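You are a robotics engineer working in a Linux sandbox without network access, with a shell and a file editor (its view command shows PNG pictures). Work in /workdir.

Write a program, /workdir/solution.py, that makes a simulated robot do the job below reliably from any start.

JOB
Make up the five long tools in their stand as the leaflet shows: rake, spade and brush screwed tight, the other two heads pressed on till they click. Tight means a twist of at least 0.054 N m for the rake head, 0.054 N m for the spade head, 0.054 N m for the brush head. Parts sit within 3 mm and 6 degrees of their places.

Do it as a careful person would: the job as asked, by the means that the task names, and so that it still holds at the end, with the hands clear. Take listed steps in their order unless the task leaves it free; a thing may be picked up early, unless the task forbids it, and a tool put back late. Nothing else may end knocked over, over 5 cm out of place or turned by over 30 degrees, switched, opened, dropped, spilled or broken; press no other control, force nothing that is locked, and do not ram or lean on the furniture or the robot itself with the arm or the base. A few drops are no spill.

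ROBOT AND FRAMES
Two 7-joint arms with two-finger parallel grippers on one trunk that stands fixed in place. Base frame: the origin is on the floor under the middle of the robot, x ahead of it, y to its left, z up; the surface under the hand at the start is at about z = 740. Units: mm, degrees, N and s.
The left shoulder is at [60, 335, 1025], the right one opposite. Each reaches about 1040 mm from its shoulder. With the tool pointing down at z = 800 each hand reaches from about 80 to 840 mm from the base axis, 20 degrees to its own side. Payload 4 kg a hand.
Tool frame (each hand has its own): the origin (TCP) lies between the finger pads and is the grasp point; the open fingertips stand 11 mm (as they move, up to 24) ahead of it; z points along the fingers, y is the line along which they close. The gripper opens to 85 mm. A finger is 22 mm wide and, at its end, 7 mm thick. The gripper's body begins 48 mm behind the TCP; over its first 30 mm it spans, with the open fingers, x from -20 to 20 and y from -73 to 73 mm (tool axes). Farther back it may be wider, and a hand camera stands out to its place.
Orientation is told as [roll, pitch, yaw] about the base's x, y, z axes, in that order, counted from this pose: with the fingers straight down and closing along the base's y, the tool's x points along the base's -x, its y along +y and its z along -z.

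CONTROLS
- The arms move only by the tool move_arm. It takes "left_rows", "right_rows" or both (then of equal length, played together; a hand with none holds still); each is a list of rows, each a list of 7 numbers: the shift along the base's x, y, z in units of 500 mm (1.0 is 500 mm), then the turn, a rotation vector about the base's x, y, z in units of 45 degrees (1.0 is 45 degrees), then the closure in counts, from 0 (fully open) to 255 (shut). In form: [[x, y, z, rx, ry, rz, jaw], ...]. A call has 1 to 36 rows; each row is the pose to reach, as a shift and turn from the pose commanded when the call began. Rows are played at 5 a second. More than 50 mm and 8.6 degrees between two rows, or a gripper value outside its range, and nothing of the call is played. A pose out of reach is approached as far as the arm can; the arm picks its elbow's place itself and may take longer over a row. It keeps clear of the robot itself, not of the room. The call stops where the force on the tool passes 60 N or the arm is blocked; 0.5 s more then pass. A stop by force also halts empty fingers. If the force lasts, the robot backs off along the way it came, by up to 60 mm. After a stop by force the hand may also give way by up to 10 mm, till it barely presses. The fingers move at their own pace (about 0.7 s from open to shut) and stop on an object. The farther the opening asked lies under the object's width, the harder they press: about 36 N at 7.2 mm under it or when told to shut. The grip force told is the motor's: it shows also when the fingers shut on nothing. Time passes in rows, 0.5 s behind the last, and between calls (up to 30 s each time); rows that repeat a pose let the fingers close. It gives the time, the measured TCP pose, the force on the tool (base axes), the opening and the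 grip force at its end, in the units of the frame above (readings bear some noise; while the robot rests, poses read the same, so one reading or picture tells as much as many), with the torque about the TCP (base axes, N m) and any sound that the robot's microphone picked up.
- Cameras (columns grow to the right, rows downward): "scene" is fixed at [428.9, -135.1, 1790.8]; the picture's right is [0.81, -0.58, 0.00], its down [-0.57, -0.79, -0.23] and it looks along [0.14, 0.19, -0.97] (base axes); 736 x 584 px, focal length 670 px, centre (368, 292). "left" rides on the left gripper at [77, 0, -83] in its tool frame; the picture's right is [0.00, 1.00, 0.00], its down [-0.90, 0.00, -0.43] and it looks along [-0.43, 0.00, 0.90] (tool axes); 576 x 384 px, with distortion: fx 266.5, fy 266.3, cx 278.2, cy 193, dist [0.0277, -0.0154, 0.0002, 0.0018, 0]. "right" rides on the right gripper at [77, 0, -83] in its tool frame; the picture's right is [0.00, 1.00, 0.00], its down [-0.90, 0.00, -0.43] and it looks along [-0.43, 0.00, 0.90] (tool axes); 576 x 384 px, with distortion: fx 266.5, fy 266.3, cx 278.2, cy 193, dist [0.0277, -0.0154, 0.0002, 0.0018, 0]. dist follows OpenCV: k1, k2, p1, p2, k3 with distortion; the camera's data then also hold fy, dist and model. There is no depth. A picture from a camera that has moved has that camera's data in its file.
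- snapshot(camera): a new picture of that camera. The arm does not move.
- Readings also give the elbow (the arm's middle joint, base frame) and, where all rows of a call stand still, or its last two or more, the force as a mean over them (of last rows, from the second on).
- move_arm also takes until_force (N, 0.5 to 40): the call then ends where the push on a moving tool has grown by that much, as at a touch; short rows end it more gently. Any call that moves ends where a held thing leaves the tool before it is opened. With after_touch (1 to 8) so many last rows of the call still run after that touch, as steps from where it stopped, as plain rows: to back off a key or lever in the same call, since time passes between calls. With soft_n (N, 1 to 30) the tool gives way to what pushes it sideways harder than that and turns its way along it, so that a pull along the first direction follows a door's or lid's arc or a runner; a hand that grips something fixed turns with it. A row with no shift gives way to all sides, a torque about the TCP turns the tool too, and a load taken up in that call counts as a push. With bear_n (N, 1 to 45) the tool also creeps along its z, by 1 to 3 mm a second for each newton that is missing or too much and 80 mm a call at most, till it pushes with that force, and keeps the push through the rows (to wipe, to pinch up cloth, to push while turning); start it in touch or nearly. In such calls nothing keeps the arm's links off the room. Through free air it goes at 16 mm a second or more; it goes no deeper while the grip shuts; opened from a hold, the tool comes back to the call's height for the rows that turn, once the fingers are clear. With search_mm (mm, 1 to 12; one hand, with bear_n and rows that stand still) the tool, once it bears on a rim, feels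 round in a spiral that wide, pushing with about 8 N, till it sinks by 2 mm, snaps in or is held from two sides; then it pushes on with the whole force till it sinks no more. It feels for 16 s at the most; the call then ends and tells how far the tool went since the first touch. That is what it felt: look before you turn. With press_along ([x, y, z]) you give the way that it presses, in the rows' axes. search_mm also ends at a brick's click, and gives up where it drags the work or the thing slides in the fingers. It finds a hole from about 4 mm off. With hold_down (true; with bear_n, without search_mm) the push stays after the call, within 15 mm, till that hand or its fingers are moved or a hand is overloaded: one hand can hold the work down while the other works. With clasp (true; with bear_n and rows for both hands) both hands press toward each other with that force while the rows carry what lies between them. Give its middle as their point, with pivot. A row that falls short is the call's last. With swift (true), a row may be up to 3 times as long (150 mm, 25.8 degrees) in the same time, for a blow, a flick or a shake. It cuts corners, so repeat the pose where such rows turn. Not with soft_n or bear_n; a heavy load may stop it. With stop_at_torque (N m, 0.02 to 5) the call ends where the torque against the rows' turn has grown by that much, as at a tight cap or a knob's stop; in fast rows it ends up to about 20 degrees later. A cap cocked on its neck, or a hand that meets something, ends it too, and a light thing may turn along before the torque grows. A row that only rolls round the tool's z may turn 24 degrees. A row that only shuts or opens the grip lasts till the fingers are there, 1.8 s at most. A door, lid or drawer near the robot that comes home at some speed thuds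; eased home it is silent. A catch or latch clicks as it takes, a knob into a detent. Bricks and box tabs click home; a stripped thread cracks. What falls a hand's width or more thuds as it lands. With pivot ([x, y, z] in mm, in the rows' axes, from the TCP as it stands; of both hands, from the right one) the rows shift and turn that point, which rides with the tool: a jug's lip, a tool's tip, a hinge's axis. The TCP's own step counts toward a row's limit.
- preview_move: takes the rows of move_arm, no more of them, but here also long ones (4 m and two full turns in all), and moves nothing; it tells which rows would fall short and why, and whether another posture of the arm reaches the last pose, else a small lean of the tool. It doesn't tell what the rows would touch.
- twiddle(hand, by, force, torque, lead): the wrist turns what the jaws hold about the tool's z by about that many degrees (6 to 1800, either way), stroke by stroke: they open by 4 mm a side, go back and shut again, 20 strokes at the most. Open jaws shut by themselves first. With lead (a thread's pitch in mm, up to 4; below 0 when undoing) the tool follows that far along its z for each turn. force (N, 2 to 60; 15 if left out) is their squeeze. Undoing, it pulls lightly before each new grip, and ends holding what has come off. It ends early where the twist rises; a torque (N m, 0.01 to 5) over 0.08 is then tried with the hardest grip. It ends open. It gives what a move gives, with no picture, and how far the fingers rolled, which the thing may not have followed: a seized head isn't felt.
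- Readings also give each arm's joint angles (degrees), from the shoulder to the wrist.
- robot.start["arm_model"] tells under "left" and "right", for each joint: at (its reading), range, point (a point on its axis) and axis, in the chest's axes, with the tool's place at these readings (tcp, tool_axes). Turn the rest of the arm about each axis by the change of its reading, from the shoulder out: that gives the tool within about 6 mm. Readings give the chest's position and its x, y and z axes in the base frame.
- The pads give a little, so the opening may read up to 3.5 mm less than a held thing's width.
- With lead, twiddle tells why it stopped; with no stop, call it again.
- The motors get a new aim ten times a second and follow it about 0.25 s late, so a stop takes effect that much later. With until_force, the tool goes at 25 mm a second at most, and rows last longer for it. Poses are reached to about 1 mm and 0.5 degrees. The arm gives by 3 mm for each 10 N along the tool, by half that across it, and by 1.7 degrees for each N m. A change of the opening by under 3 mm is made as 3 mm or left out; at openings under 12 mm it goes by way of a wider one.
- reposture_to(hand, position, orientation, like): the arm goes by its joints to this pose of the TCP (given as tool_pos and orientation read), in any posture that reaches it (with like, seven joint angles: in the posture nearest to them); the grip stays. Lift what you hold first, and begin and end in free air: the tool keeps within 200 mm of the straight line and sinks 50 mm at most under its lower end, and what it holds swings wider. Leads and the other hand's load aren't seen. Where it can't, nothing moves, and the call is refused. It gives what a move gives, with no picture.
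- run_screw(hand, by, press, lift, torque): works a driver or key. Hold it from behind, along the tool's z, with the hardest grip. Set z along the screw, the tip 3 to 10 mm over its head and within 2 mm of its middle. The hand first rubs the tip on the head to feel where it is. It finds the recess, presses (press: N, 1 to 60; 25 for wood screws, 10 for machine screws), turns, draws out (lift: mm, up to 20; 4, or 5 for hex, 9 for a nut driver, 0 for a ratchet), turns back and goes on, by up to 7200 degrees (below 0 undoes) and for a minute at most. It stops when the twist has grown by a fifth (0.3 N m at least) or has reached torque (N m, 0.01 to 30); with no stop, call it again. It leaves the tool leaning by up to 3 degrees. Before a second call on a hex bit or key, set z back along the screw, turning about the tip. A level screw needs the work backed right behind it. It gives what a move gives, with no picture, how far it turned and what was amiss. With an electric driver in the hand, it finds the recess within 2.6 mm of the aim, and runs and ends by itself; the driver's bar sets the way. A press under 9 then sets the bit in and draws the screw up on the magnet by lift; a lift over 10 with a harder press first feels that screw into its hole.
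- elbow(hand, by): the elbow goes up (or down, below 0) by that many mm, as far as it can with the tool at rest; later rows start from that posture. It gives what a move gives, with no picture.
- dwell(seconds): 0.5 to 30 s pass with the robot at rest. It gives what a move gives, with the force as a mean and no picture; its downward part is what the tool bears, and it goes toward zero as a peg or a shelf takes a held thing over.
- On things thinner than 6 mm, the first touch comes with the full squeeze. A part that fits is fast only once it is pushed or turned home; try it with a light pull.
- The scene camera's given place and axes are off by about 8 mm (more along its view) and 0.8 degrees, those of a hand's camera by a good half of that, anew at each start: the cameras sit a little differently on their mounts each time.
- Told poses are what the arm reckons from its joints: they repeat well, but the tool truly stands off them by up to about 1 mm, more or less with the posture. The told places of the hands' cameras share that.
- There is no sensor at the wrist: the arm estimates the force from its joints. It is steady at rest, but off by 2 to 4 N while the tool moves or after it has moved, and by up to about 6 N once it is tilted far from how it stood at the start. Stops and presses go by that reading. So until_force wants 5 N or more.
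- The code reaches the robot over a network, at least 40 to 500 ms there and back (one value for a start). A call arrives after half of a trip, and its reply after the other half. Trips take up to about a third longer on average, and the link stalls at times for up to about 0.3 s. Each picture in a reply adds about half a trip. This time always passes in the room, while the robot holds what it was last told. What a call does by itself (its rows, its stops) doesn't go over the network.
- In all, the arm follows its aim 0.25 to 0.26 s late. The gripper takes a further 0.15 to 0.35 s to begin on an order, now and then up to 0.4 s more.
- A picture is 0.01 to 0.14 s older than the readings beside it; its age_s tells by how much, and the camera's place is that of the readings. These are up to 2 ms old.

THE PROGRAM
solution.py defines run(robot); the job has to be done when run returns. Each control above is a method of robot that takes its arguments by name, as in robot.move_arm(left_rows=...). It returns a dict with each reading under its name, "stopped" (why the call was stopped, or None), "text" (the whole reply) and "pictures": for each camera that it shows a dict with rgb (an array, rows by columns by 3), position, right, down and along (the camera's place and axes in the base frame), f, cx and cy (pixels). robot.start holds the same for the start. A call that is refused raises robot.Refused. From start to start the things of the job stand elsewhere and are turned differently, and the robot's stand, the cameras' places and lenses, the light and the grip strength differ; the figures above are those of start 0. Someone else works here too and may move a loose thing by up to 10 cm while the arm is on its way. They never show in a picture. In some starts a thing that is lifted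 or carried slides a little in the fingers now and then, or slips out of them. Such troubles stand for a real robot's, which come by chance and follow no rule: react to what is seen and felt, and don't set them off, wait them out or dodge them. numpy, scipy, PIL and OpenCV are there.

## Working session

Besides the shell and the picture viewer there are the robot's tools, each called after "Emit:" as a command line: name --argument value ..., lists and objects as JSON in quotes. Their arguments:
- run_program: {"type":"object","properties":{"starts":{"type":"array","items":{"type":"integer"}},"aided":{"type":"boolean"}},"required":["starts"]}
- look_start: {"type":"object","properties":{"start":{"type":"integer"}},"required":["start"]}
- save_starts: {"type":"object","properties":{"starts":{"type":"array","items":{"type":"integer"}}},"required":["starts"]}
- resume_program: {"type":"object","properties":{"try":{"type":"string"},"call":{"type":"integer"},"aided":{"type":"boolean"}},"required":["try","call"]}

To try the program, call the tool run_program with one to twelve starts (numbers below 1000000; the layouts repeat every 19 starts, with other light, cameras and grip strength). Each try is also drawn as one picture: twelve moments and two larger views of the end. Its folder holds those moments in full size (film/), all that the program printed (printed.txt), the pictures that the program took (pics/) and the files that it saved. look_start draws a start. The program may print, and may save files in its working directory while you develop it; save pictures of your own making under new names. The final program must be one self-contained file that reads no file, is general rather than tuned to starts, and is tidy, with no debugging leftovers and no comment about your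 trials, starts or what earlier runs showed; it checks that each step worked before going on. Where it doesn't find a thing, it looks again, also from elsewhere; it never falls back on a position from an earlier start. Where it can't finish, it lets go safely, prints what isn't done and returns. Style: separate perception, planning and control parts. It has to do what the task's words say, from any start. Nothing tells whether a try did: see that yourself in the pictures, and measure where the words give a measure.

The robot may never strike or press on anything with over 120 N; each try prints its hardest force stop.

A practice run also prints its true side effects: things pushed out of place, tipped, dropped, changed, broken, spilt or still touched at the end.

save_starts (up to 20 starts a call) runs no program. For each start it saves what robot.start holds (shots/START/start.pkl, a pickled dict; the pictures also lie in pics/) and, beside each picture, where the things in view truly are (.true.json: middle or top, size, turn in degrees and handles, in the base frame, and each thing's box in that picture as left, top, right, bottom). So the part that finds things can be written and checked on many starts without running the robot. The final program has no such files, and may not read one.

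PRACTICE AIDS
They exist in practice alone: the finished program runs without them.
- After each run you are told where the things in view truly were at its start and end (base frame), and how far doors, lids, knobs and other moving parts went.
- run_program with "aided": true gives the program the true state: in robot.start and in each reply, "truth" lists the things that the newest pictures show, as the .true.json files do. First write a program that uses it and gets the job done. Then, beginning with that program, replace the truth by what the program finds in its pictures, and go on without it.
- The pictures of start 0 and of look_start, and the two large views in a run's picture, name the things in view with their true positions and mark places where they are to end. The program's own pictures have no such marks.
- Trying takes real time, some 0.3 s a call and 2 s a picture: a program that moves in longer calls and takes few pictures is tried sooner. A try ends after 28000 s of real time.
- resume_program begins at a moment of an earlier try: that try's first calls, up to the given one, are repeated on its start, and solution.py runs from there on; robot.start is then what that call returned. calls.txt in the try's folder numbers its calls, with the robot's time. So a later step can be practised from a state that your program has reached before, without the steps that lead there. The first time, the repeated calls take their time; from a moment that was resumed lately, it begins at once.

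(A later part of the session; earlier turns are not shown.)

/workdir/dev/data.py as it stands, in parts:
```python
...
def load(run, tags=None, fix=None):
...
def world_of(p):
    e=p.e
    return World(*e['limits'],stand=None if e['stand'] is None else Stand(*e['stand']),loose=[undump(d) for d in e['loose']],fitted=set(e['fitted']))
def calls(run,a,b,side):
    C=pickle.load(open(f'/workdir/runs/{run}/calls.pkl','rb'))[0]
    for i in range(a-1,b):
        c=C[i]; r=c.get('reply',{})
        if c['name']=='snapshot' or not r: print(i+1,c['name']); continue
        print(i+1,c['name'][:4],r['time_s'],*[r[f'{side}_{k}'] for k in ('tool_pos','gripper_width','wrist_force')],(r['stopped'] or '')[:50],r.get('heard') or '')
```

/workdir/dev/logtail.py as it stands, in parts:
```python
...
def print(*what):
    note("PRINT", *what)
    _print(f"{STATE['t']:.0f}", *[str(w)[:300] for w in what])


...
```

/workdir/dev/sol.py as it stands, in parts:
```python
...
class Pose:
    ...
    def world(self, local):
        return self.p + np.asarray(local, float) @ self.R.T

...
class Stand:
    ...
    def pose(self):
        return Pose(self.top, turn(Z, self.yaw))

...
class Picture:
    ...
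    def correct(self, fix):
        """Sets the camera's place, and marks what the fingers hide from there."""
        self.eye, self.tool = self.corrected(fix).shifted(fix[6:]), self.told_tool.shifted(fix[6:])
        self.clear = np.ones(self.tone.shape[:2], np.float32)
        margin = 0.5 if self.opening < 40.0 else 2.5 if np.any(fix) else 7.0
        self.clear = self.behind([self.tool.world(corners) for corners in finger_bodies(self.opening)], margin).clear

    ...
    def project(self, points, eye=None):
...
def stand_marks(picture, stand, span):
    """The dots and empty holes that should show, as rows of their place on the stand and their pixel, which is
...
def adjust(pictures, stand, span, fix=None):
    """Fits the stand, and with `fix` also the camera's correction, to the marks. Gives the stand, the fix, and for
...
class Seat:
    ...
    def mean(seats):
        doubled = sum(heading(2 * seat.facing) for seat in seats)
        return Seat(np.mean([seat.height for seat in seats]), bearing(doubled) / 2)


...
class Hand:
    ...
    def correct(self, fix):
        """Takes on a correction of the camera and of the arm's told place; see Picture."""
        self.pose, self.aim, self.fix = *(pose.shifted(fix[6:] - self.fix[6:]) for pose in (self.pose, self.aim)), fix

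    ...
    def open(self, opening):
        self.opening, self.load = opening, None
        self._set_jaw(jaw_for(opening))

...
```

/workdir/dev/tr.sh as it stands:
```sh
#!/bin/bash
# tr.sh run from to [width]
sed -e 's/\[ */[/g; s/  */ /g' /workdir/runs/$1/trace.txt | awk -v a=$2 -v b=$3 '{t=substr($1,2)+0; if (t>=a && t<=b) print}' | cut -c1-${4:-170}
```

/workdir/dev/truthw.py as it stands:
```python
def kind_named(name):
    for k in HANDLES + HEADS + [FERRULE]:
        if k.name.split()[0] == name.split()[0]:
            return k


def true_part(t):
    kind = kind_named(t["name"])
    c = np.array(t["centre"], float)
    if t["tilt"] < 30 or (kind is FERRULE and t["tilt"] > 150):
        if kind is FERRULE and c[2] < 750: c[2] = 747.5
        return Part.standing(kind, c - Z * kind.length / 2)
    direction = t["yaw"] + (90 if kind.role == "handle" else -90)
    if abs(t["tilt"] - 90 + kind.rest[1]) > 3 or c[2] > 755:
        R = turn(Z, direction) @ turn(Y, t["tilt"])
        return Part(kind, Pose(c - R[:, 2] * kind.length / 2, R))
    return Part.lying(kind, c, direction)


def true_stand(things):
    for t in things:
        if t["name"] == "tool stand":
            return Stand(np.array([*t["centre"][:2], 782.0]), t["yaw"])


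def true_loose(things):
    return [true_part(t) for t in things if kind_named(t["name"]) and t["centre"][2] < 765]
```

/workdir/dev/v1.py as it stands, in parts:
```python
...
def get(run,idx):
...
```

Emit:
run_program --starts '[190,191,192,193,194,195,196,197,199,204]'

```text
start 190: the program ran to its end; ended at 1645 s after 855 calls; force stops 0; side effects: none; picture: runs/042_start190/film.png
truly, at the start (base frame, mm): tool stand middle [697.0, -33.0, 761.0], turned -96.0 degrees; red tool handle middle [540.0, -37.0, 748.0], turned -94.0 degrees; ferrule middle [721.0, 176.0, 747.0], turned -27.0 degrees; yellow tool handle middle [529.0, 101.0, 748.0], turned -86.0 degrees; ferrule middle [782.0, 318.0, 747.0], turned -53.0 degrees; green tool handle middle [520.0, -84.0, 748.0], turned -92.0 degrees; ferrule middle [431.0, 9.0, 747.0], turned -123.0 degrees; blue tool handle middle [533.0, 58.0, 748.0], turned -85.0 degrees; ferrule middle [622.0, 143.0, 747.0], turned -64.0 degrees; white tool handle middle [545.0, 0.0, 748.0], turned -90.0 degrees; ferrule middle [553.0, 227.0, 747.0], turned 42.0 degrees; rake head middle [797.0, -1.0, 745.0], turned 146.0 degrees; spade head middle [652.0, -228.0, 745.0], turned 94.0 degrees; brush head middle [572.0, -188.0, 747.0], turned 147.0 degrees; tamper head middle [689.0, -328.0, 751.0], turned 179.0 degrees; wiper head middle [544.0, -318.0, 748.0], turned 98.0 degrees
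truly, at the end (base frame, mm): tool stand middle [697.0, -33.0, 761.0], turned -96.0 degrees; red tool handle middle [716.0, 75.0, 830.0], turned -97.0 degrees; ferrule middle [716.0, 76.0, 837.0], turned -33.0 degrees; yellow tool handle middle [710.0, 21.0, 830.0], turned -97.0 degrees; ferrule middle [694.0, -143.0, 837.0], turned -88.0 degrees; green tool handle middle [705.0, -34.0, 830.0], turned -97.0 degrees; ferrule middle [705.0, -34.0, 837.0], turned -129.0 degrees; blue tool handle middle [699.0, -89.0, 830.0], turned -96.0 degrees; ferrule middle [710.0, 21.0, 837.0], turned -70.0 degrees; white tool handle middle [693.0, -143.0, 830.0], turned -96.0 degrees; ferrule middle [699.0, -89.0, 837.0], turned 21.0 degrees; rake head middle [716.0, 75.0, 922.0], turned 87.0 degrees; spade head middle [710.0, 21.0, 926.0], turned 82.0 degrees; brush head middle [705.0, -34.0, 920.0], turned 162.0 degrees; tamper head middle [699.0, -89.0, 921.0], turned 174.0 degrees; wiper head middle [693.0, -143.0, 923.0], turned 84.0 degrees
1645 All five tools are made up.
1645 end, cpu 33, 89 pictures

start 191: the program ran to its end; ended at 494 s after 223 calls; force stops 0; side effects: none; picture: runs/042_start191/film.png
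truly, at the start (base frame, mm): tool stand middle [724.0, 23.0, 761.0], turned -93.0 degrees; red tool handle middle [489.0, -15.0, 748.0], turned -91.0 degrees; ferrule middle [538.0, 200.0, 747.0], turned 92.0 degrees; yellow tool handle middle [486.0, 142.0, 748.0], turned -94.0 degrees; ferrule middle [564.0, 257.0, 747.0], turned -106.0 degrees; green tool handle middle [495.0, -50.0, 748.0], turned -90.0 degrees; ferrule middle [690.0, 238.0, 747.0], turned -83.0 degrees; blue tool handle middle [468.0, 96.0, 748.0], turned -96.0 degrees; ferrule middle [638.0, 104.0, 747.0], turned 179.0 degrees; white tool handle middle [510.0, 43.0, 748.0], turned -84.0 degrees; ferrule middle [640.0, -71.0, 747.0], turned -22.0 degrees; rake head middle [487.0, -102.0, 745.0], turned -141.0 degrees; spade head middle [617.0, -10.0, 745.0], turned -105.0 degrees; brush head middle [587.0, -92.0, 747.0], turned 125.0 degrees; tamper head middle [731.0, -260.0, 751.0], turned -74.0 degrees; wiper head middle [476.0, -284.0, 748.0], turned 119.0 degrees
truly, at the end (base frame, mm): tool stand middle [724.0, 23.0, 761.0], turned -93.0 degrees; red tool handle middle [489.0, -15.0, 748.0], turned -91.0 degrees; yellow tool handle middle [486.0, 142.0, 748.0], turned -94.0 degrees; green tool handle middle [495.0, -50.0, 748.0], turned -90.0 degrees; ferrule middle [690.0, 238.0, 747.0], turned -83.0 degrees; blue tool handle middle [468.0, 96.0, 748.0], turned -96.0 degrees; ferrule middle [638.0, 104.0, 747.0], turned 179.0 degrees; white tool handle middle [510.0, 43.0, 748.0], turned -84.0 degrees; ferrule middle [640.0, -71.0, 747.0], turned -22.0 degrees; rake head middle [487.0, -102.0, 745.0], turned -141.0 degrees; spade head middle [617.0, -10.0, 745.0], turned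 -105.0 degrees; brush head middle [587.0, -92.0, 747.0], turned 125.0 degrees; tamper head middle [731.0, -260.0, 751.0], turned -74.0 degrees; wiper head middle [476.0, -284.0, 748.0], turned 119.0 degrees
131 Setback: the left camera did not get a good view of the stand.
249 Setback: the left camera did not get a good view of the stand.
367 Setback: the left camera did not get a good view of the stand.
484 Setback: the left camera did not get a good view of the stand.
484 Giving up.
494 Not done: the red handle at the red dot, the yellow handle at the yellow dot, the green handle at the green dot, the blue handle at the blue dot, the white handle at the white dot, the ferrule at the red dot, the ferrule at the yellow dot, the ferrule at the green dot, the ferrule at the blue dot, t
494 end, cpu 15, 48 pictures

start 192: the program ran to its end; ended at 1672 s after 866 calls; force stops 0; side effects: none; picture: runs/042_start192/film.png
truly, at the start (base frame, mm): tool stand middle [714.0, 27.0, 761.0], turned -103.0 degrees; red tool handle middle [522.0, -60.0, 748.0], turned -88.0 degrees; ferrule middle [441.0, 23.0, 747.0], turned -166.0 degrees; yellow tool handle middle [538.0, 102.0, 748.0], turned -95.0 degrees; ferrule middle [532.0, 279.0, 747.0], turned -116.0 degrees; green tool handle middle [545.0, -100.0, 748.0], turned -90.0 degrees; ferrule middle [700.0, 294.0, 747.0], turned -55.0 degrees; blue tool handle middle [546.0, 45.0, 748.0], turned -80.0 degrees; ferrule middle [454.0, 221.0, 747.0], turned 166.0 degrees; white tool handle middle [545.0, -14.0, 748.0], turned -90.0 degrees; ferrule middle [617.0, 282.0, 747.0], turned -66.0 degrees; rake head middle [608.0, -155.0, 745.0], turned 174.0 degrees; spade head middle [512.0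, -315.0, 745.0], turned 27.0 degrees; brush head middle [706.0, -412.0, 747.0], turned 68.0 degrees; tamper head middle [761.0, -256.0, 751.0], turned 84.0 degrees; wiper head middle [647.0, -303.0, 748.0], turned -77.0 degrees
truly, at the end (base frame, mm): tool stand middle [714.0, 27.0, 761.0], turned -103.0 degrees; red tool handle middle [747.0, 132.0, 830.0], turned -105.0 degrees; ferrule middle [722.0, 25.0, 837.0], turned 163.0 degrees; yellow tool handle middle [735.0, 78.0, 830.0], turned -105.0 degrees; ferrule middle [709.0, -29.0, 837.0], turned -174.0 degrees; green tool handle middle [722.0, 25.0, 830.0], turned -105.0 degrees; ferrule middle [747.0, 132.0, 837.0], turned -99.0 degrees; blue tool handle middle [709.0, -29.0, 830.0], turned -103.0 degrees; ferrule middle [696.0, -82.0, 837.0], turned 91.0 degrees; white tool handle middle [696.0, -82.0, 830.0], turned -103.0 degrees; ferrule middle [735.0, 79.0, 837.0], turned -111.0 degrees; rake head middle [747.0, 132.0, 922.0], turned 76.0 degrees; spade head middle [735.0, 78.0, 926.0], turned 78.0 degrees; brush head middle [722.0, 25.0, 920.0], turned 177.0 degrees; tamper head middle [710.0, -29.0, 921.0], turned 165.0 degrees; wiper head middle [696.0, -82.0, 923.0], turned 76.0 degrees
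335 Setback: the fingers did not get the white handle as they should.
1672 All five tools are made up.
1672 end, cpu 34, 94 pictures

start 193: the program ran to its end; ended at 1619 s after 843 calls; force stops 0; side effects: none; picture: runs/042_start193/film.png
truly, at the start (base frame, mm): tool stand middle [659.0, 61.0, 761.0], turned -101.0 degrees; red tool handle middle [493.0, 50.0, 748.0], turned -80.0 degrees; ferrule middle [559.0, 241.0, 747.0], turned 118.0 degrees; yellow tool handle middle [487.0, 191.0, 748.0], turned -96.0 degrees; ferrule middle [619.0, 311.0, 747.0], turned 87.0 degrees; green tool handle middle [492.0, -16.0, 748.0], turned -91.0 degrees; ferrule middle [526.0, 419.0, 747.0], turned -45.0 degrees; blue tool handle middle [481.0, 148.0, 748.0], turned -92.0 degrees; ferrule middle [455.0, 365.0, 747.0], turned 161.0 degrees; white tool handle middle [466.0, 101.0, 748.0], turned -93.0 degrees; ferrule middle [560.0, 286.0, 747.0], turned -10.0 degrees; rake head middle [545.0, -148.0, 745.0], turned 50.0 degrees; spade head middle [701.0, -166.0, 745.0], turned -72.0 degrees; brush head middle [702.0, -254.0, 747.0], turned -170.0 degrees; tamper head middle [473.0, -87.0, 751.0], turned 103.0 degrees; wiper head middle [628.0, -201.0, 748.0], turned 31.0 degrees
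truly, at the end (base frame, mm): tool stand middle [659.0, 61.0, 761.0], turned -101.0 degrees; red tool handle middle [688.0, 167.0, 830.0], turned -101.0 degrees; ferrule middle [688.0, 168.0, 837.0], turned 107.0 degrees; yellow tool handle middle [677.0, 113.0, 830.0], turned -103.0 degrees; ferrule middle [677.0, 114.0, 837.0], turned 45.0 degrees; green tool handle middle [667.0, 60.0, 830.0], turned -103.0 degrees; ferrule middle [645.0, -48.0, 837.0], turned -86.0 degrees; blue tool handle middle [656.0, 6.0, 830.0], turned -101.0 degrees; ferrule middle [655.0, 6.0, 837.0], turned 120.0 degrees; white tool handle middle [645.0, -48.0, 830.0], turned -101.0 degrees; ferrule middle [666.0, 60.0, 837.0], turned -37.0 degrees; rake head middle [688.0, 167.0, 922.0], turned 78.0 degrees; spade head middle [677.0, 113.0, 926.0], turned 75.0 degrees; brush head middle [667.0, 60.0, 920.0], turned 160.0 degrees; tamper head middle [655.0, 5.0, 921.0], turned -179.0 degrees; wiper head middle [645.0, -48.0, 923.0], turned 78.0 degrees
1619 All five tools are made up.
1619 end, cpu 31, 87 pictures

start 194: the program ran to its end; ended at 2220 s after 983 calls; force stops 0; side effects: none; picture: runs/042_start194/film.png
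truly, at the start (base frame, mm): tool stand middle [712.0, 35.0, 761.0], turned -90.0 degrees; red tool handle middle [560.0, -53.0, 748.0], turned -89.0 degrees; ferrule middle [534.0, -100.0, 747.0], turned -25.0 degrees; yellow tool handle middle [574.0, 102.0, 748.0], turned -76.0 degrees; ferrule middle [445.0, 275.0, 747.0], turned 68.0 degrees; green tool handle middle [610.0, -145.0, 748.0], turned -93.0 degrees; ferrule middle [735.0, 268.0, 747.0], turned 99.0 degrees; blue tool handle middle [558.0, 48.0, 748.0], turned -91.0 degrees; ferrule middle [658.0, 244.0, 747.0], turned -159.0 degrees; white tool handle middle [531.0, -1.0, 748.0], turned -91.0 degrees; ferrule middle [521.0, 227.0, 747.0], turned -40.0 degrees; rake head middle [747.0, -271.0, 745.0], turned 7.0 degrees; spade head middle [539.0, -259.0, 745.0], turned 90.0 degrees; brush head middle [547.0, -199.0, 747.0], turned -145.0 degrees; tamper head middle [794.0, -103.0, 751.0], turned 1.0 degrees; wiper head middle [793.0, -182.0, 748.0], turned -155.0 degrees
truly, at the end (base frame, mm): tool stand middle [712.0, 35.0, 761.0], turned -90.0 degrees; red tool handle middle [720.0, 145.0, 830.0], turned -92.0 degrees; ferrule middle [719.0, 36.0, 837.0], turned 35.0 degrees; yellow tool handle middle [720.0, 90.0, 830.0], turned -92.0 degrees; ferrule middle [718.0, -75.0, 837.0], turned -23.0 degrees; green tool handle middle [719.0, 35.0, 830.0], turned -92.0 degrees; ferrule middle [720.0, 91.0, 837.0], turned 81.0 degrees; blue tool handle middle [719.0, -20.0, 830.0], turned -90.0 degrees; ferrule middle [720.0, 146.0, 837.0], turned 140.0 degrees; white tool handle middle [718.0, -75.0, 830.0], turned -90.0 degrees; ferrule middle [719.0, -20.0, 837.0], turned -56.0 degrees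; rake head middle [720.0, 145.0, 922.0], turned 90.0 degrees; spade head middle [720.0, 90.0, 926.0], turned 87.0 degrees; brush head middle [719.0, 35.0, 920.0], turned 164.0 degrees; tamper head middle [719.0, -20.0, 921.0], turned 170.0 degrees; wiper head middle [718.0, -75.0, 923.0], turned 90.0 degrees
218 Setback: the fingers did not get the wiper as they should.
2220 All five tools are made up.
2220 end, cpu 38, 96 pictures

start 195: the program ran to its end; ended at 1704 s after 881 calls; force stops 0; side effects: none; picture: runs/042_start195/film.png
truly, at the start (base frame, mm): tool stand middle [734.0, 34.0, 761.0], turned -91.0 degrees; red tool handle middle [595.0, 0.0, 748.0], turned -90.0 degrees; ferrule middle [839.0, 244.0, 747.0], turned 154.0 degrees; yellow tool handle middle [587.0, 140.0, 748.0], turned -86.0 degrees; ferrule middle [740.0, 334.0, 747.0], turned 168.0 degrees; green tool handle middle [575.0, -52.0, 748.0], turned -95.0 degrees; ferrule middle [675.0, 270.0, 747.0], turned -120.0 degrees; blue tool handle middle [594.0, 100.0, 748.0], turned -89.0 degrees; ferrule middle [605.0, 215.0, 747.0], turned -68.0 degrees; white tool handle middle [595.0, 50.0, 748.0], turned -90.0 degrees; ferrule middle [664.0, 363.0, 747.0], turned 95.0 degrees; rake head middle [868.0, -48.0, 745.0], turned -17.0 degrees; spade head middle [738.0, -184.0, 745.0], turned 78.0 degrees; brush head middle [693.0, -275.0, 747.0], turned 149.0 degrees; tamper head middle [485.0, -113.0, 752.0], turned 13.0 degrees; wiper head middle [472.0, 29.0, 748.0], turned 65.0 degrees
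truly, at the end (base frame, mm): tool stand middle [734.0, 34.0, 761.0], turned -91.0 degrees; red tool handle middle [745.0, 144.0, 830.0], turned -89.0 degrees; ferrule middle [745.0, 144.0, 837.0], turned -173.0 degrees; yellow tool handle middle [744.0, 88.0, 830.0], turned -93.0 degrees; ferrule middle [741.0, -21.0, 837.0], turned 121.0 degrees; green tool handle middle [742.0, 34.0, 830.0], turned -94.0 degrees; ferrule middle [742.0, 34.0, 837.0], turned -153.0 degrees; blue tool handle middle [740.0, -21.0, 830.0], turned -91.0 degrees; ferrule middle [744.0, 89.0, 837.0], turned -84.0 degrees; white tool handle middle [739.0, -76.0, 830.0], turned -92.0 degrees; ferrule middle [739.0, -76.0, 837.0], turned 52.0 degrees; rake head middle [745.0, 144.0, 922.0], turned 90.0 degrees; spade head middle [744.0, 88.0, 926.0], turned 85.0 degrees; brush head middle [742.0, 34.0, 920.0], turned -174.0 degrees; tamper head middle [740.0, -21.0, 921.0], turned 177.0 degrees; wiper head middle [740.0, -76.0, 923.0], turned 89.0 degrees
1704 All five tools are made up.
1704 end, cpu 33, 91 pictures

start 196: the program ran to its end; ended at 1856 s after 958 calls; force stops 0; side effects: none; picture: runs/042_start196/film.png
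truly, at the start (base frame, mm): tool stand middle [713.0, 157.0, 761.0], turned -91.0 degrees; red tool handle middle [533.0, 99.0, 748.0], turned -84.0 degrees; ferrule middle [618.0, 335.0, 747.0], turned -2.0 degrees; yellow tool handle middle [529.0, 274.0, 748.0], turned -93.0 degrees; ferrule middle [637.0, 293.0, 747.0], turned -106.0 degrees; green tool handle middle [545.0, 50.0, 748.0], turned -90.0 degrees; ferrule middle [578.0, 438.0, 747.0], turned -45.0 degrees; blue tool handle middle [566.0, 198.0, 748.0], turned -100.0 degrees; ferrule middle [529.0, 382.0, 747.0], turned -160.0 degrees; white tool handle middle [545.0, 150.0, 748.0], turned -90.0 degrees; ferrule middle [770.0, 343.0, 747.0], turned -155.0 degrees; rake head middle [700.0, -220.0, 745.0], turned 179.0 degrees; spade head middle [648.0, -37.0, 745.0], turned 93.0 degrees; brush head middle [533.0, 4.0, 747.0], turned 172.0 degrees; tamper head middle [537.0, -59.0, 752.0], turned -105.0 degrees; wiper head middle [721.0, -62.0, 748.0], turned 101.0 degrees
truly, at the end (base frame, mm): tool stand middle [713.0, 157.0, 761.0], turned -91.0 degrees; red tool handle middle [723.0, 267.0, 830.0], turned -92.0 degrees; ferrule middle [721.0, 158.0, 837.0], turned -34.0 degrees; yellow tool handle middle [722.0, 212.0, 830.0], turned -93.0 degrees; ferrule middle [722.0, 213.0, 837.0], turned -124.0 degrees; green tool handle middle [721.0, 157.0, 830.0], turned -93.0 degrees; ferrule middle [720.0, 47.0, 837.0], turned -106.0 degrees; blue tool handle middle [720.0, 102.0, 830.0], turned -91.0 degrees; ferrule middle [721.0, 102.0, 837.0], turned 140.0 degrees; white tool handle middle [719.0, 47.0, 830.0], turned -91.0 degrees; ferrule middle [723.0, 268.0, 837.0], turned -127.0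 degrees; rake head middle [723.0, 267.0, 922.0], turned 94.0 degrees; spade head middle [722.0, 212.0, 926.0], turned 88.0 degrees; brush head middle [721.0, 157.0, 920.0], turned -174.0 degrees; tamper head middle [721.0, 102.0, 921.0], turned 172.0 degrees; wiper head middle [719.0, 47.0, 923.0], turned 88.0 degrees
1856 All five tools are made up.
1856 end, cpu 38, 90 pictures

start 197: the program ran to its end; ended at 1689 s after 847 calls; force stops 0; side effects: none; picture: runs/042_start197/film.png
truly, at the start (base frame, mm): tool stand middle [800.0, -79.0, 761.0], turned -87.0 degrees; red tool handle middle [634.0, -92.0, 748.0], turned -97.0 degrees; ferrule middle [530.0, 122.0, 747.0], turned -116.0 degrees; yellow tool handle middle [644.0, 114.0, 748.0], turned -104.0 degrees; ferrule middle [750.0, 165.0, 747.0], turned -106.0 degrees; green tool handle middle [606.0, -149.0, 748.0], turned -86.0 degrees; ferrule middle [636.0, 236.0, 747.0], turned -68.0 degrees; blue tool handle middle [570.0, 20.0, 748.0], turned -80.0 degrees; ferrule middle [594.0, 181.0, 747.0], turned 63.0 degrees; white tool handle middle [611.0, -40.0, 748.0], turned -86.0 degrees; ferrule middle [678.0, 332.0, 747.0], turned 36.0 degrees; rake head middle [699.0, -216.0, 745.0], turned -145.0 degrees; spade head middle [635.0, -254.0, 745.0], turned 165.0 degrees; brush head middle [517.0, -363.0, 747.0], turned 166.0 degrees; tamper head middle [778.0, -426.0, 751.0], turned -52.0 degrees; wiper head middle [688.0, -352.0, 748.0], turned -147.0 degrees
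truly, at the end (base frame, mm): tool stand middle [800.0, -79.0, 761.0], turned -87.0 degrees; red tool handle middle [802.0, 31.0, 830.0], turned -89.0 degrees; ferrule middle [809.0, -78.0, 837.0], turned -114.0 degrees; yellow tool handle middle [805.0, -24.0, 830.0], turned -90.0 degrees; ferrule middle [803.0, 32.0, 837.0], turned -150.0 degrees; green tool handle middle [808.0, -79.0, 830.0], turned -89.0 degrees; ferrule middle [811.0, -134.0, 837.0], turned -5.0 degrees; blue tool handle middle [811.0, -133.0, 830.0], turned -87.0 degrees; ferrule middle [805.0, -23.0, 837.0], turned 52.0 degrees; white tool handle middle [814.0, -188.0, 830.0], turned -87.0 degrees; ferrule middle [814.0, -188.0, 837.0], turned -22.0 degrees; rake head middle [802.0, 31.0, 922.0], turned 94.0 degrees; spade head middle [805.0, -24.0, 926.0], turned 85.0 degrees; brush head middle [808.0, -79.0, 920.0], turned -164.0 degrees; tamper head middle [812.0, -133.0, 921.0], turned -177.0 degrees; wiper head middle [814.0, -188.0, 923.0], turned 91.0 degrees
547 Setback: the right arm was stopped on its way.
1688 All five tools are made up.
1688 end, cpu 32, 97 pictures

start 199: the program ran to its end; ended at 1803 s after 940 calls; force stops 0; side effects: none; picture: runs/042_start199/film.png
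truly, at the start (base frame, mm): tool stand middle [642.0, -45.0, 761.0], turned -91.0 degrees; red tool handle middle [476.0, -56.0, 748.0], turned -98.0 degrees; ferrule middle [661.0, 320.0, 747.0], turned -48.0 degrees; yellow tool handle middle [469.0, 100.0, 748.0], turned -90.0 degrees; ferrule middle [419.0, 238.0, 747.0], turned 139.0 degrees; green tool handle middle [492.0, -140.0, 748.0], turned -113.0 degrees; ferrule middle [730.0, 229.0, 747.0], turned -21.0 degrees; blue tool handle middle [502.0, 46.0, 748.0], turned -94.0 degrees; ferrule middle [729.0, 49.0, 747.0], turned -161.0 degrees; white tool handle middle [482.0, -3.0, 748.0], turned -96.0 degrees; ferrule middle [520.0, 302.0, 747.0], turned -35.0 degrees; rake head middle [480.0, -246.0, 745.0], turned 62.0 degrees; spade head middle [491.0, -312.0, 745.0], turned -116.0 degrees; brush head middle [541.0, 144.0, 747.0], turned -6.0 degrees; tamper head middle [836.0, -208.0, 751.0], turned 154.0 degrees; wiper head middle [737.0, -177.0, 748.0], turned 93.0 degrees
truly, at the end (base frame, mm): tool stand middle [642.0, -44.0, 761.0], turned -91.0 degrees; red tool handle middle [652.0, 65.0, 830.0], turned -92.0 degrees; ferrule middle [650.0, -44.0, 837.0], turned -109.0 degrees; yellow tool handle middle [651.0, 10.0, 830.0], turned -92.0 degrees; ferrule middle [648.0, -99.0, 837.0], turned 108.0 degrees; green tool handle middle [650.0, -45.0, 830.0], turned -93.0 degrees; ferrule middle [651.0, 11.0, 837.0], turned -39.0 degrees; blue tool handle middle [648.0, -99.0, 830.0], turned -91.0 degrees; ferrule middle [652.0, 66.0, 837.0], turned 108.0 degrees; white tool handle middle [647.0, -154.0, 830.0], turned -91.0 degrees; ferrule middle [647.0, -154.0, 837.0], turned -126.0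 degrees; rake head middle [652.0, 65.0, 922.0], turned 93.0 degrees; spade head middle [651.0, 10.0, 926.0], turned 88.0 degrees; brush head middle [650.0, -45.0, 920.0], turned 172.0 degrees; tamper head middle [648.0, -99.0, 921.0], turned 167.0 degrees; wiper head middle [647.0, -154.0, 923.0], turned 88.0 degrees
1581 Setback: the right arm was stopped on its way.
1803 All five tools are made up.
1803 end, cpu 37, 100 pictures

start 204: the program ran to its end; ended at 517 s after 242 calls; force stops 0; side effects: none; picture: runs/042_start204/film.png
truly, at the start (base frame, mm): tool stand middle [649.0, 60.0, 761.0], turned -92.0 degrees; red tool handle middle [490.0, -9.0, 748.0], turned -84.0 degrees; ferrule middle [638.0, 341.0, 747.0], turned -96.0 degrees; yellow tool handle middle [493.0, 154.0, 748.0], turned -85.0 degrees; ferrule middle [419.0, 337.0, 747.0], turned 22.0 degrees; green tool handle middle [495.0, -50.0, 748.0], turned -90.0 degrees; ferrule middle [751.0, 50.0, 747.0], turned 24.0 degrees; blue tool handle middle [498.0, 89.0, 748.0], turned -88.0 degrees; ferrule middle [744.0, 184.0, 747.0], turned 53.0 degrees; white tool handle middle [477.0, 42.0, 748.0], turned -91.0 degrees; ferrule middle [441.0, 253.0, 747.0], turned -53.0 degrees; rake head middle [417.0, -197.0, 745.0], turned -170.0 degrees; spade head middle [644.0, -156.0, 745.0], turned -135.0 degrees; brush head middle [535.0, -299.0, 747.0], turned 107.0 degrees; tamper head middle [418.0, -138.0, 752.0], turned -152.0 degrees; wiper head middle [551.0, -150.0, 748.0], turned -32.0 degrees
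truly, at the end (base frame, mm): tool stand middle [649.0, 60.0, 761.0], turned -92.0 degrees; red tool handle middle [490.0, -9.0, 748.0], turned -84.0 degrees; ferrule middle [638.0, 341.0, 747.0], turned -96.0 degrees; yellow tool handle middle [493.0, 154.0, 748.0], turned -85.0 degrees; ferrule middle [419.0, 337.0, 747.0], turned 22.0 degrees; green tool handle middle [495.0, -50.0, 748.0], turned -90.0 degrees; ferrule middle [751.0, 50.0, 747.0], turned 24.0 degrees; blue tool handle middle [498.0, 89.0, 748.0], turned -88.0 degrees; ferrule middle [744.0, 184.0, 747.0], turned 53.0 degrees; white tool handle middle [477.0, 42.0, 748.0], turned -91.0 degrees; ferrule middle [441.0, 253.0, 747.0], turned -53.0 degrees; rake head middle [417.0, -197.0, 745.0], turned -170.0 degrees; spade head middle [644.0, -156.0, 745.0], turned -135.0 degrees; brush head middle [535.0, -299.0, 747.0], turned 107.0 degrees; tamper head middle [418.0, -138.0, 752.0], turned -152.0 degrees; wiper head middle [551.0, -150.0, 748.0], turned -32.0 degrees
135 Setback: the left camera did not get a good view of the stand.
259 Setback: the left camera did not get a good view of the stand.
383 Setback: the left camera did not get a good view of the stand.
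506 Setback: the left camera did not get a good view of the stand.
506 Giving up.
517 Not done: the red handle at the red dot, the yellow handle at the yellow dot, the green handle at the green dot, the blue handle at the blue dot, the white handle at the white dot, the ferrule at the red dot, the ferrule at the yellow dot, the ferrule at the green dot, the ferrule at the blue dot, t
517 end, cpu 16, 48 pictures
```

```bash
cd /workdir/dev; cat data.py; cat v1.py; ./tr.sh 042_start191 0 260 200; ./tr.sh 042_start204 0 260 200
```

```text
from sol import *
import sol, pickle, glob, os, sys, time
exec(open('/workdir/dev/truthw.py').read())
def undump(d):
    return None if d is None else Part([k for k in HANDLES+HEADS+[FERRULE] if k.name==d[0]][0], Pose(d[1], d[2]))
def load(run, tags=None, fix=None):
    L=pickle.load(open(f'{run}/log.pkl','rb'))
    files=[f for f in sorted(glob.glob(f'{run}/pics/*.png'),key=lambda f:int(os.path.basename(f).split('_')[0])) if not os.path.basename(f).startswith('000')]
    out=[]
    for i,(e,f) in enumerate(zip(L,files)):
        if 'data' not in e or (tags and e['tag'] not in tags): continue
        rgb=cv2.imread(f)[...,::-1]
        p=Picture(dict(e['data'],rgb=rgb),Pose(e['p'],e['R']),e['width'],np.r_[e['fix'] if fix is None else fix[e['side']],0,0,0][:9])
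        p.e,p.truth,p.rgb,p.side,p.file,p.index=e,e['truth'],rgb,e['side'],f,i
        out.append(p)
    return out
def things(pics): return list({(t['name'],tuple(t['centre'])):t for p in pics for t in p.truth}.values())
def rgb_of(tone): return (np.exp(tone)-16).clip(0,255).astype(np.uint8)
def wr(name,im): cv2.imwrite('/workdir/dev/'+name,np.ascontiguousarray(im[...,::-1]))
def patch(p,c,yaw,w,h,res):
    a=np.arange(-w/2,w/2,res);b=np.arange(-h/2,h/2,res)
    P=Pose(np.array(c,float),turn(Z,yaw)).world(np.stack(np.broadcast_arrays(a[None,:],-b[:,None],0.0),-1))
    t,ok=p.sample(P);return rgb_of(t),ok
def tile(ims,cols):
    H=max(i.shape[0] for i in ims);W=max(i.shape[1] for i in ims);rows=-(-len(ims)//cols)
    M=np.zeros((rows*H,cols*W,3),np.uint8)
    for k,i in enumerate(ims): M[k//cols*H:k//cols*H+i.shape[0],k%cols*W:k%cols*W+i.shape[1]]=i
    return M
def label(im,text,sc=0.4):
    im=np.ascontiguousarray(im);cv2.putText(im,str(text),(2,11),0,sc,(255,0,255),1);return im
def world_of(p):
    e=p.e
    return World(*e['limits'],stand=None if e['stand'] is None else Stand(*e['stand']),loose=[undump(d) for d in e['loose']],fitted=set(e['fitted']))
def calls(run,a,b,side):
    C=pickle.load(open(f'/workdir/runs/{run}/calls.pkl','rb'))[0]
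    for i in range(a-1,b):
        c=C[i]; r=c.get('reply',{})
        if c['name']=='snapshot' or not r: print(i+1,c['name']); continue
        print(i+1,c['name'][:4],r['time_s'],*[r[f'{side}_{k}'] for k in ('tool_pos','gripper_width','wrist_force')],(r['stopped'] or '')[:50],r.get('heard') or '')
from data import *
def get(run,idx):
    L=pickle.load(open(f'/workdir/runs/{run}/log.pkl','rb'))
    files=[f for f in sorted(glob.glob(f'/workdir/runs/{run}/pics/*.png'),key=lambda f:int(os.path.basename(f).split('_')[0])) if not os.path.basename(f).startswith('000')]
    out=[]
    for i in idx:
        e=L[i]; rgb=cv2.imread(files[i])[...,::-1]
        p=Picture(dict(e['data'],rgb=rgb),Pose(e['p'],e['R']),e['width'],np.r_[e['fix'],0,0,0][:9])
        p.e,p.truth,p.rgb,p.side,p.index=e,e['truth'],rgb,e['side'],i; out.append(p)
    return out
if __name__=='__main__':
    ims=[]
    for a in sys.argv[2:]:
        run,idx=a.split(':'); ims+=[label(p.rgb.copy(),f'{run} {p.index} {p.e["tag"]}') for p in get(run,map(int,idx.split(',')))]
    wr('a.png',tile(ims,int(sys.argv[1])))
[0s c0 p0] survey 
[64s c30 p6] find_limits front 367.0 wall 577.0 border -298.0 leaflet [834. -30.] (np.float64(9.5), 220.0)
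[90s c42 p9] calibrate 6 pics fix [-2.7 3.2 7. -0.1 -0.4 0.2] 
[131s c58 p12] calibrate none
[131s c58 p12] PRINT Setback: the left camera did not get a good view of the stand.
[131s c58 p12] survey 
[182s c84 p18] find_limits front 367.0 wall 577.0 border -298.0 leaflet [832. -30.] (np.float64(9.5), 220.0)
[208s c96 p21] calibrate 6 pics fix [-3.1 3.1 6.9 -0.3 -0.3 0.3] 
[249s c112 p24] calibrate none
[249s c112 p24] PRINT Setback: the left camera did not get a good view of the stand.
[249s c112 p24] survey 
[0s c0 p0] survey 
[63s c30 p6] find_limits front 367.0 wall 575.0 border -292.0 leaflet [811. 136.] (np.float64(-3.5), 220.0)
[89s c43 p9] calibrate 6 pics fix [1.1 1. 11.3 -0.1 0. 0.5] 
[135s c62 p12] calibrate none
[135s c62 p12] PRINT Setback: the left camera did not get a good view of the stand.
[135s c62 p12] survey 
[186s c89 p18] find_limits front 367.0 wall 577.0 border -292.0 leaflet [809. 136.] (np.float64(-3.5), 220.0)
[212s c102 p21] calibrate 6 pics fix [1.2 1.1 11.3 -0. -0. 0.4] 
[259s c121 p24] calibrate none
[259s c121 p24] PRINT Setback: the left camera did not get a good view of the stand.
[259s c121 p24] survey 
```

```bash
cd /workdir/dev; cat > t70.py <<'EOF'
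from v1 import *
for run in sys.argv[1:]:
    pics=get(run,range(12))
    st=world_of(pics[-1]).stand
    for side in ('right','left'):
        ps=[p for p in pics if p.side==side]
        stand,fix=st,np.zeros(6)
        for p in ps: p.correct(np.zeros(9))
        for span in (12.,4.):
            stand,fix,agree=adjust(ps,stand,span,fix)
            for p in ps: p.correct(np.r_[fix,0,0,0])
            print(run,side,span,fix.round(1),stand.top.round(1),round(stand.yaw,1),[f'{a.sum()}/{len(a)}' for a in agree])
EOF
python t70.py 042_start191 042_start204; python v1.py 3 042_start191:0,1,2,9,10,11 042_start204:9,10,11
```

```text
042_start191 right 12.0 [-2.9  3.1  6.7 -0.2 -0.4  0.1] [723.2  21.9 781.4] -93.3 ['0/0', '7/8', '0/0', '7/8', '10/10', '10/10']
042_start191 right 4.0 [-2.7  3.2  7.  -0.1 -0.4  0.2] [723.4  21.9 781.2] -93.4 ['0/0', '7/8', '0/0', '7/8', '9/10', '10/10']
042_start191 left 12.0 [-2.6  2.5  6.9  0.1 -0.1 -0.2] [723.5  23.3 780.4] -93.3 ['0/0', '7/8', '10/10', '8/8', '5/10', '10/10']
042_start191 left 4.0 [-2.8  2.2  6.6  0.  -0.1 -0.2] [723.6  23.4 780.6] -93.3 ['0/0', '6/6', '10/10', '8/8', '4/10', '10/10']
042_start204 right 12.0 [ 1.3  1.1 11.3 -0.1  0.   0.4] [649.6  60.3 781.3] -91.8 ['6/6', '3/3', '9/10', '8/8', '9/10', '10/10']
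042_start204 right 4.0 [ 1.1  1.  11.3 -0.1  0.   0.5] [649.6  60.4 781.3] -91.8 ['6/6', '4/4', '9/10', '8/8', '10/10', '10/10']
042_start204 left 12.0 [ 3.1  4.9  3.2  0.3 -0.6  0.4] [650.2  58.2 781.8] -91.8 ['8/8', '4/4', '8/8', '8/8', '0/10', '10/10']
042_start204 left 4.0 [ 3.   4.9  3.3  0.3 -0.5  0.4] [650.2  58.2 781.8] -91.8 ['8/8', '5/5', '8/8', '8/8', '0/10', '10/10']
```

View /workdir/dev/a.png

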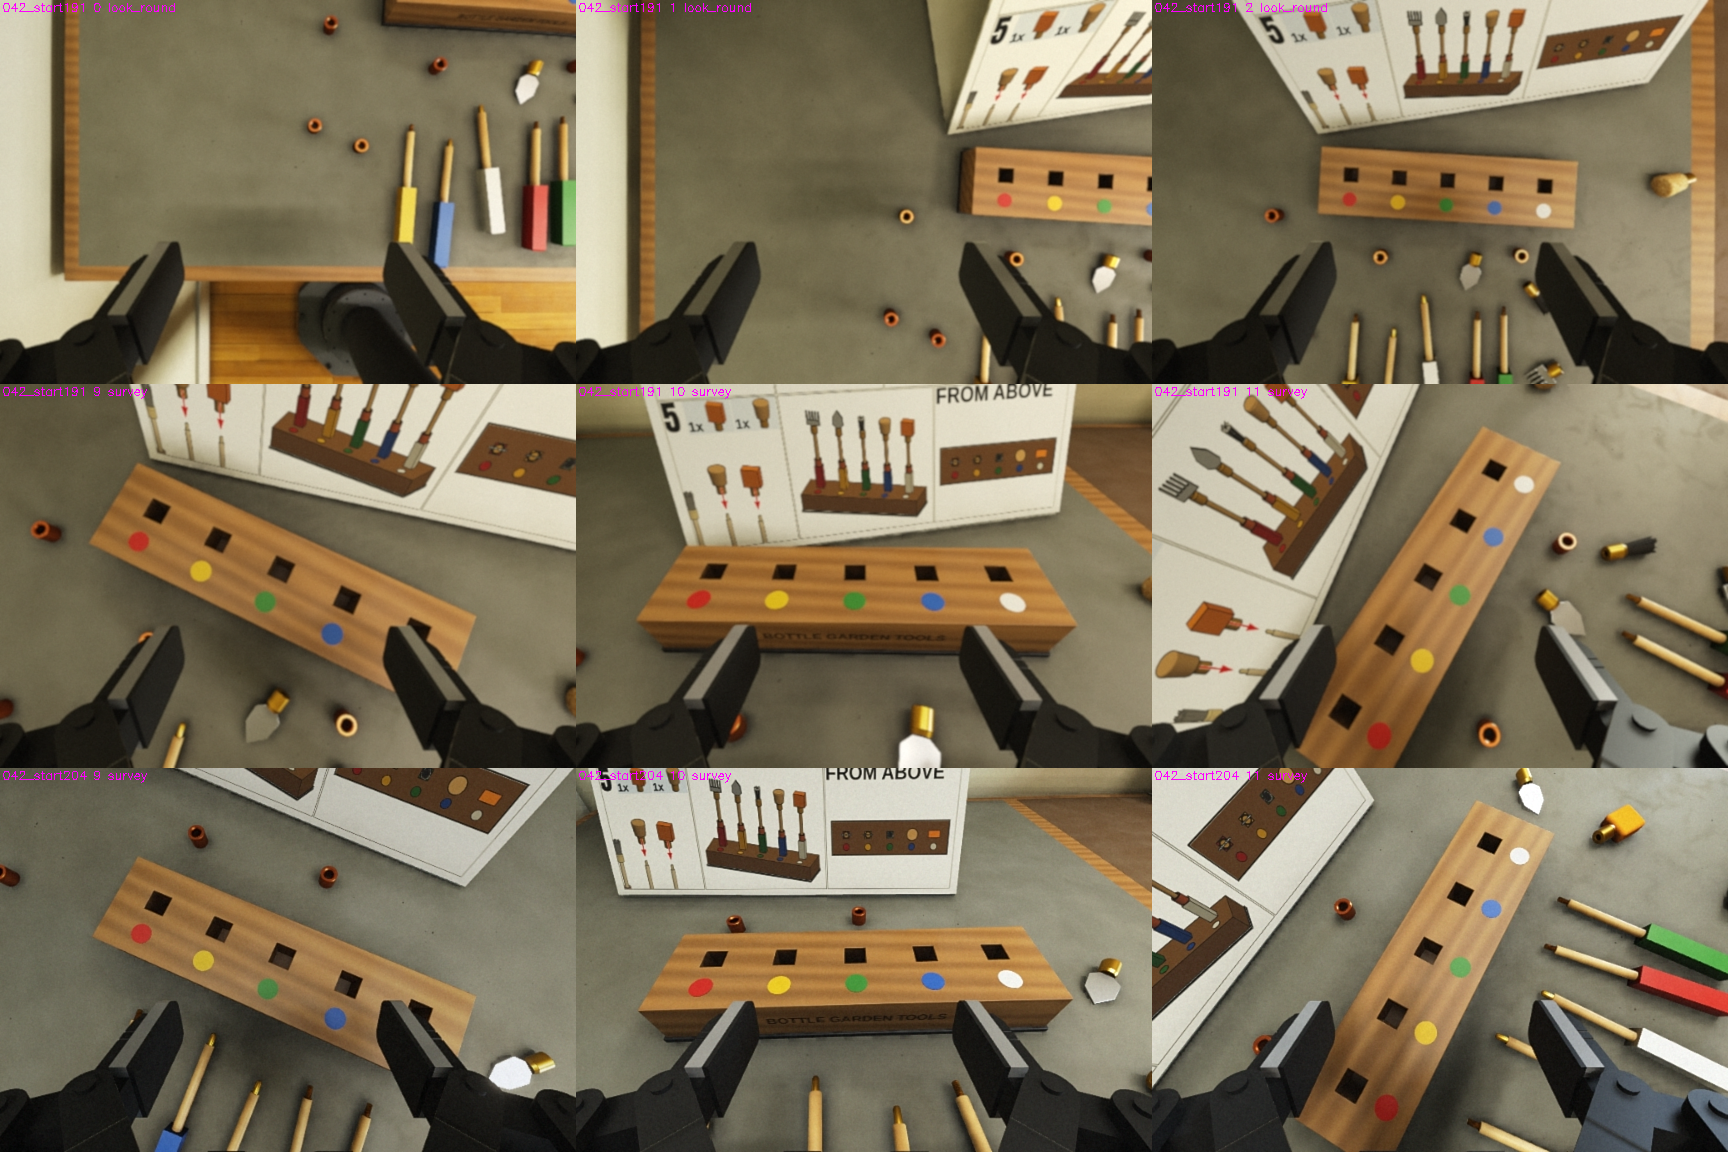

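```bash
cd /workdir/dev; cat > t71.py <<'EOF'
from v1 import *
import itertools
seen=set()
for run in sorted(glob.glob('/workdir/runs/0[34]*_start*'),reverse=True):
    run=os.path.basename(run); n=run.split('start')[1]
    if n in seen or not os.path.exists(f'/workdir/runs/{run}/log.pkl'): continue
    try: pics=get(run,range(12))
    except Exception: continue
    if pics[0].e['tag']!='look_round' or pics[11].e['tag']!='survey': continue
    seen.add(n)
    st=world_of(pics[-1]).stand
    out=[]
    for side in ('right','left'):
        ps=[p for p in pics if p.side==side]
        stand,fix=st,np.zeros(6)
        for p in ps: p.correct(np.zeros(9))
        for span in (12.,4.):
            stand,fix,agree=adjust(ps,stand,span,fix)
            for p in ps: p.correct(np.r_[fix,0,0,0])
        r=[]
        for p in ps:
            m=stand_marks(p,stand,4.)
            e=np.linalg.norm(p.project(stand.pose.world(m[:,:3]))-m[:,3:],axis=1)
            r.append('  - ' if len(m)<5 else f'{np.nanmedian(e):4.1f}'+('!' if np.isnan(e).mean()>0.3 else ''))
        out.append(' '.join(r))
    print(run.ljust(14),' | '.join(out),flush=True)
EOF
python t71.py
```

```text
042_start204    0.2   -   0.2  0.1  0.2  0.2 |  0.3  0.4  0.4  0.6  2.6  0.3
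042_start199    0.2  0.2  0.2  0.3  0.2  0.2 |  0.3   -   0.3  0.2  0.3  0.1
042_start197     -   0.1   -   0.3  0.4  0.1 |   -    -   0.1  0.2  0.4  0.1
042_start196     -    -   0.4  0.4  0.6  0.1 |  0.2  0.1  0.3  0.3  0.4  0.2
042_start195     -   0.3   -   0.1  0.2  0.2 |   -   0.2  0.2  0.2  0.3  0.0
042_start194     -   0.4  0.3  0.2  0.3  0.2 |   -   0.4  0.3  0.2  0.4  0.1
042_start193    0.1   -   0.2  0.1  0.3  0.1 |  0.3  0.2  0.3  0.2  0.2  0.2
042_start192     -   0.2   -   0.7  0.5  0.2 |   -   0.3  0.2  0.3  0.4  0.1
042_start191     -   0.2   -   0.6  0.5  0.2 |   -   0.2  0.5  0.2  1.2  0.2
042_start190    0.2  0.3  0.2  0.1  0.2  0.1 |   -   0.2  0.2  0.2  0.3  0.2
041_start8       -    -   0.3  0.2  0.4  0.2 |  0.3  0.3  0.3  0.2  0.3  0.2
041_start15      -   0.3   -   0.2  0.3  0.2 |   -   0.3  0.1  0.5  0.3  0.2
041_start13      -   0.1   -   0.1  0.2  0.2 |   -   0.2  0.2  0.1  0.3  0.1
041_start12     0.2  0.5  0.5  0.2  0.4  0.2 |  0.3  0.2  0.2  0.3  0.3  0.1
041_start11      -    -   0.3  0.2  0.3  0.1 |  0.4  0.3  0.1  0.3  0.3  0.2
041_start10      -    -   0.3  0.3  0.2  0.2 |  0.2  0.3  0.3  0.3  0.4  0.2
030_start93     0.3  0.3  0.2  0.2  0.1  0.2 |   -    -   0.2  0.2  0.5  0.3
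030_start85     0.1  0.5  0.2  0.2  0.2  0.2 |   -    -   0.2  0.2  0.3  0.1
030_start73     0.4   -   0.2  0.1  0.3  0.2 |  0.3  0.3  0.5  0.1  0.3  0.1
030_start63      -    -   0.1  0.3  0.3  0.2 |  0.4  0.2  0.2  0.2  0.2  0.1
030_start53     0.3  0.3   -   0.1  0.3  0.2 |   -   0.2  0.3  0.1  0.3  0.2
030_start43      -   0.2   -   0.2  0.2  0.2 |   -   0.2  0.2  0.3  0.5  0.2
030_start37     0.2  0.2  0.3  0.2  0.3  0.2 |  0.3  0.2  0.3  0.2  0.4  0.1
030_start33     0.1   -   0.1  0.2  0.3  0.1 |  0.2  0.2  0.3  0.3  0.7  0.2
030_start32      -   0.2   -   0.3  0.4  0.1 |   -   0.3  0.1  0.2  0.2  0.3
```

```bash
cd /workdir/dev; cat > t72.py <<'EOF'
from v1 import *
for run in sys.argv[1:]:
    C=pickle.load(open(f'/workdir/runs/{run}/calls.pkl','rb'))[0]
    for k in (0,12):
        pics=get(run,range(k,k+12))
        st=world_of(pics[-1]).stand
        side='left'
        ps=[p for p in pics if p.side==side]
        stand,fix=st,np.zeros(6)
        for p in ps: p.correct(np.zeros(9))
        for span in (12.,4.):
            stand,fix,agree=adjust(ps,stand,span,fix)
            for p in ps: p.correct(np.r_[fix,0,0,0])
        print(run,fix.round(1),stand.top.round(1))
        for p in ps:
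            m=stand_marks(p,stand,6.)
            r=C[p.e['call']-1]['reply']
            if len(m)<4: continue
            def res(v): return np.nan_to_num(p.project(stand.pose.world(m[:,:3])+v)-m[:,3:]).ravel()
            s=least_squares(res,np.zeros(3))
            print('  ',p.index,len(m),s.x.round(1),f'{np.sqrt(np.mean(s.fun**2)):.2f}',np.round(r['left_joint angles']),p.tool.p.round(), r['left_wrist_force'])
EOF
python t72.py 042_start204 042_start191
```

```text
042_start204 [ 3.   4.9  3.3  0.3 -0.5  0.4] [650.2  58.2 781.8]Traceback (most recent call last):
  File "/workdir/dev/t72.py", line 21, in <module>
    print('  ',p.index,len(m),s.x.round(1),f'{np.sqrt(np.mean(s.fun**2)):.2f}',np.round(r['left_joint angles']),p.tool.p.round(), r['left_wrist_force'])
                                                                                        ~^^^^^^^^^^^^^^^^^^^^^
KeyError: 'left_joint angles'
```

```bash
cd /workdir/dev; sed -i "s/C\[p.e\['call'\]-1\]/C[p.e['call']-2]/" t72.py; python t72.py 042_start204 042_start191
```

```text
042_start204 [ 3.   4.9  3.3  0.3 -0.5  0.4] [650.2  58.2 781.8]
   0 8 [ 0.3 -0.6 -0.7] 0.34 [  2.   0.  -5. 126.   6.  29. -11.] [447. 300. 982.] [-0.5, -0.2, 0.9]
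   1 5 [-0.3 -0.8 -1.3] 0.19 [ 4. 30.  0. 85.  2. 40. -5.] [686. 300. 982.] [-1.1, 1.2, -1.0]
   2 8 [-0.5 -0.4 -1.1] 0.14 [ 31.  40.   1.  66.  15.  53. -37.] [686.  40. 982.] [0.9, 1.0, -1.3]
   9 8 [ 0.3  0.1 -1.3] 0.13 [ 44.  43.   2.  88.  46.  43. -98.] [610.  43. 877.] [-0.1, 1.8, 1.2]
   10 10 [ 0.8  2.1 -0.9] 0.40 [ 50.  55.   2. 128. -45. -69.  -4.] [562.  67. 835.] [2.0, 1.1, 1.9]
   11 10 [0.  0.  0.9] 0.13 [  4.  40.  -0.  98. -65.  37. 111.] [629. 114. 872.] [1.6, -0.7, -1.1]
042_start204 [ 3.8  5.6  3.6  0.4 -0.6  0.4] [649.9  58.1 781.3]
   12 8 [ 0.3 -0.7 -0.7] 0.33 [  6.   0.  -0. 126.   6.  29. -11.] [446. 300. 982.] [0.1, 0.1, 0.8]
   13 5 [-0.2 -0.7 -1.5] 0.28 [ 3. 30.  0. 85.  2. 40. -5.] [686. 300. 982.] [-0.7, -0.4, 1.2]
   14 8 [-0.7 -0.4 -0.9] 0.19 [ 30.  40.   0.  66.  15.  53. -37.] [687.  40. 982.] [0.4, 0.6, -1.1]
   21 8 [ 0.3  0.2 -1.2] 0.11 [ 44.  42.   2.  88.  47.  43. -98.] [610.  43. 877.] [-2.0, 1.3, 0.4]
   22 10 [ 0.8  1.8 -1. ] 0.46 [ 50.  55.   2. 128. -45. -69.  -3.] [562.  67. 834.] [-0.2, 1.0, 1.1]
   23 10 [ 0.  -0.   0.9] 0.20 [  4.  40.  -0.  98. -65.  37. 111.] [630. 114. 872.] [2.0, -0.4, -0.7]
042_start191 [-2.8  2.2  6.6  0.  -0.1 -0.2] [723.6  23.4 780.6]
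   1 6 [-0.1  0.8  1.4] 0.13 [ 3. 30.  0. 85.  2. 40. -4.] [686. 300. 982.] [1.3, -0.6, -1.7]
   2 10 [-0.   0.4 -0.4] 0.11 [ 30.  40.   1.  66.  15.  53. -37.] [686.  40. 982.] [1.6, 0.7, -0.6]
   9 8 [ 0.   0.2 -0.1] 0.08 [ 41.  52.   2.  68.  39.  50. -85.] [682.   1. 877.] [0.5, 0.5, -0.7]
   10 10 [ 0.1 -0.9 -0.3] 0.32 [ 46.  56.   1. 113. -45. -60.   7.] [634.  25. 834.] [2.2, -0.3, -2.0]
   11 10 [ 0.1  0.  -0.2] 0.14 [  8.  48.  -1.  81. -54.  39.  95.] [702.  72. 873.] [0.9, 1.1, -2.1]
042_start191 [-2.6  3.3  6.7  0.3 -0.1 -0.2] [723.3  23.7 780.5]
   13 6 [-0.1  0.5  1. ] 0.20 [ 3. 30. -1. 84.  3. 41. -5.] [686. 300. 982.] [1.2, 1.0, -0.5]
   14 10 [-0.1  0.3 -0.1] 0.18 [ 31.  40.   1.  66.  15.  53. -37.] [686.  40. 982.] [1.4, 0.4, -0.7]
   21 8 [0.  0.1 0. ] 0.15 [ 42.  51.   2.  69.  40.  50. -86.] [679.   3. 877.] [1.8, 0.0, -0.8]
   22 10 [ 0.2 -1.1 -0.4] 0.28 [ 46.  56.   2. 114. -45. -59.   7.] [632.  27. 834.] [2.2, 0.6, -1.6]
   23 10 [ 0.1 -0.  -0.4] 0.20 [  7.  48.  -2.  82. -54.  38.  95.] [699.  74. 872.] [1.1, 1.2, -2.2]
```

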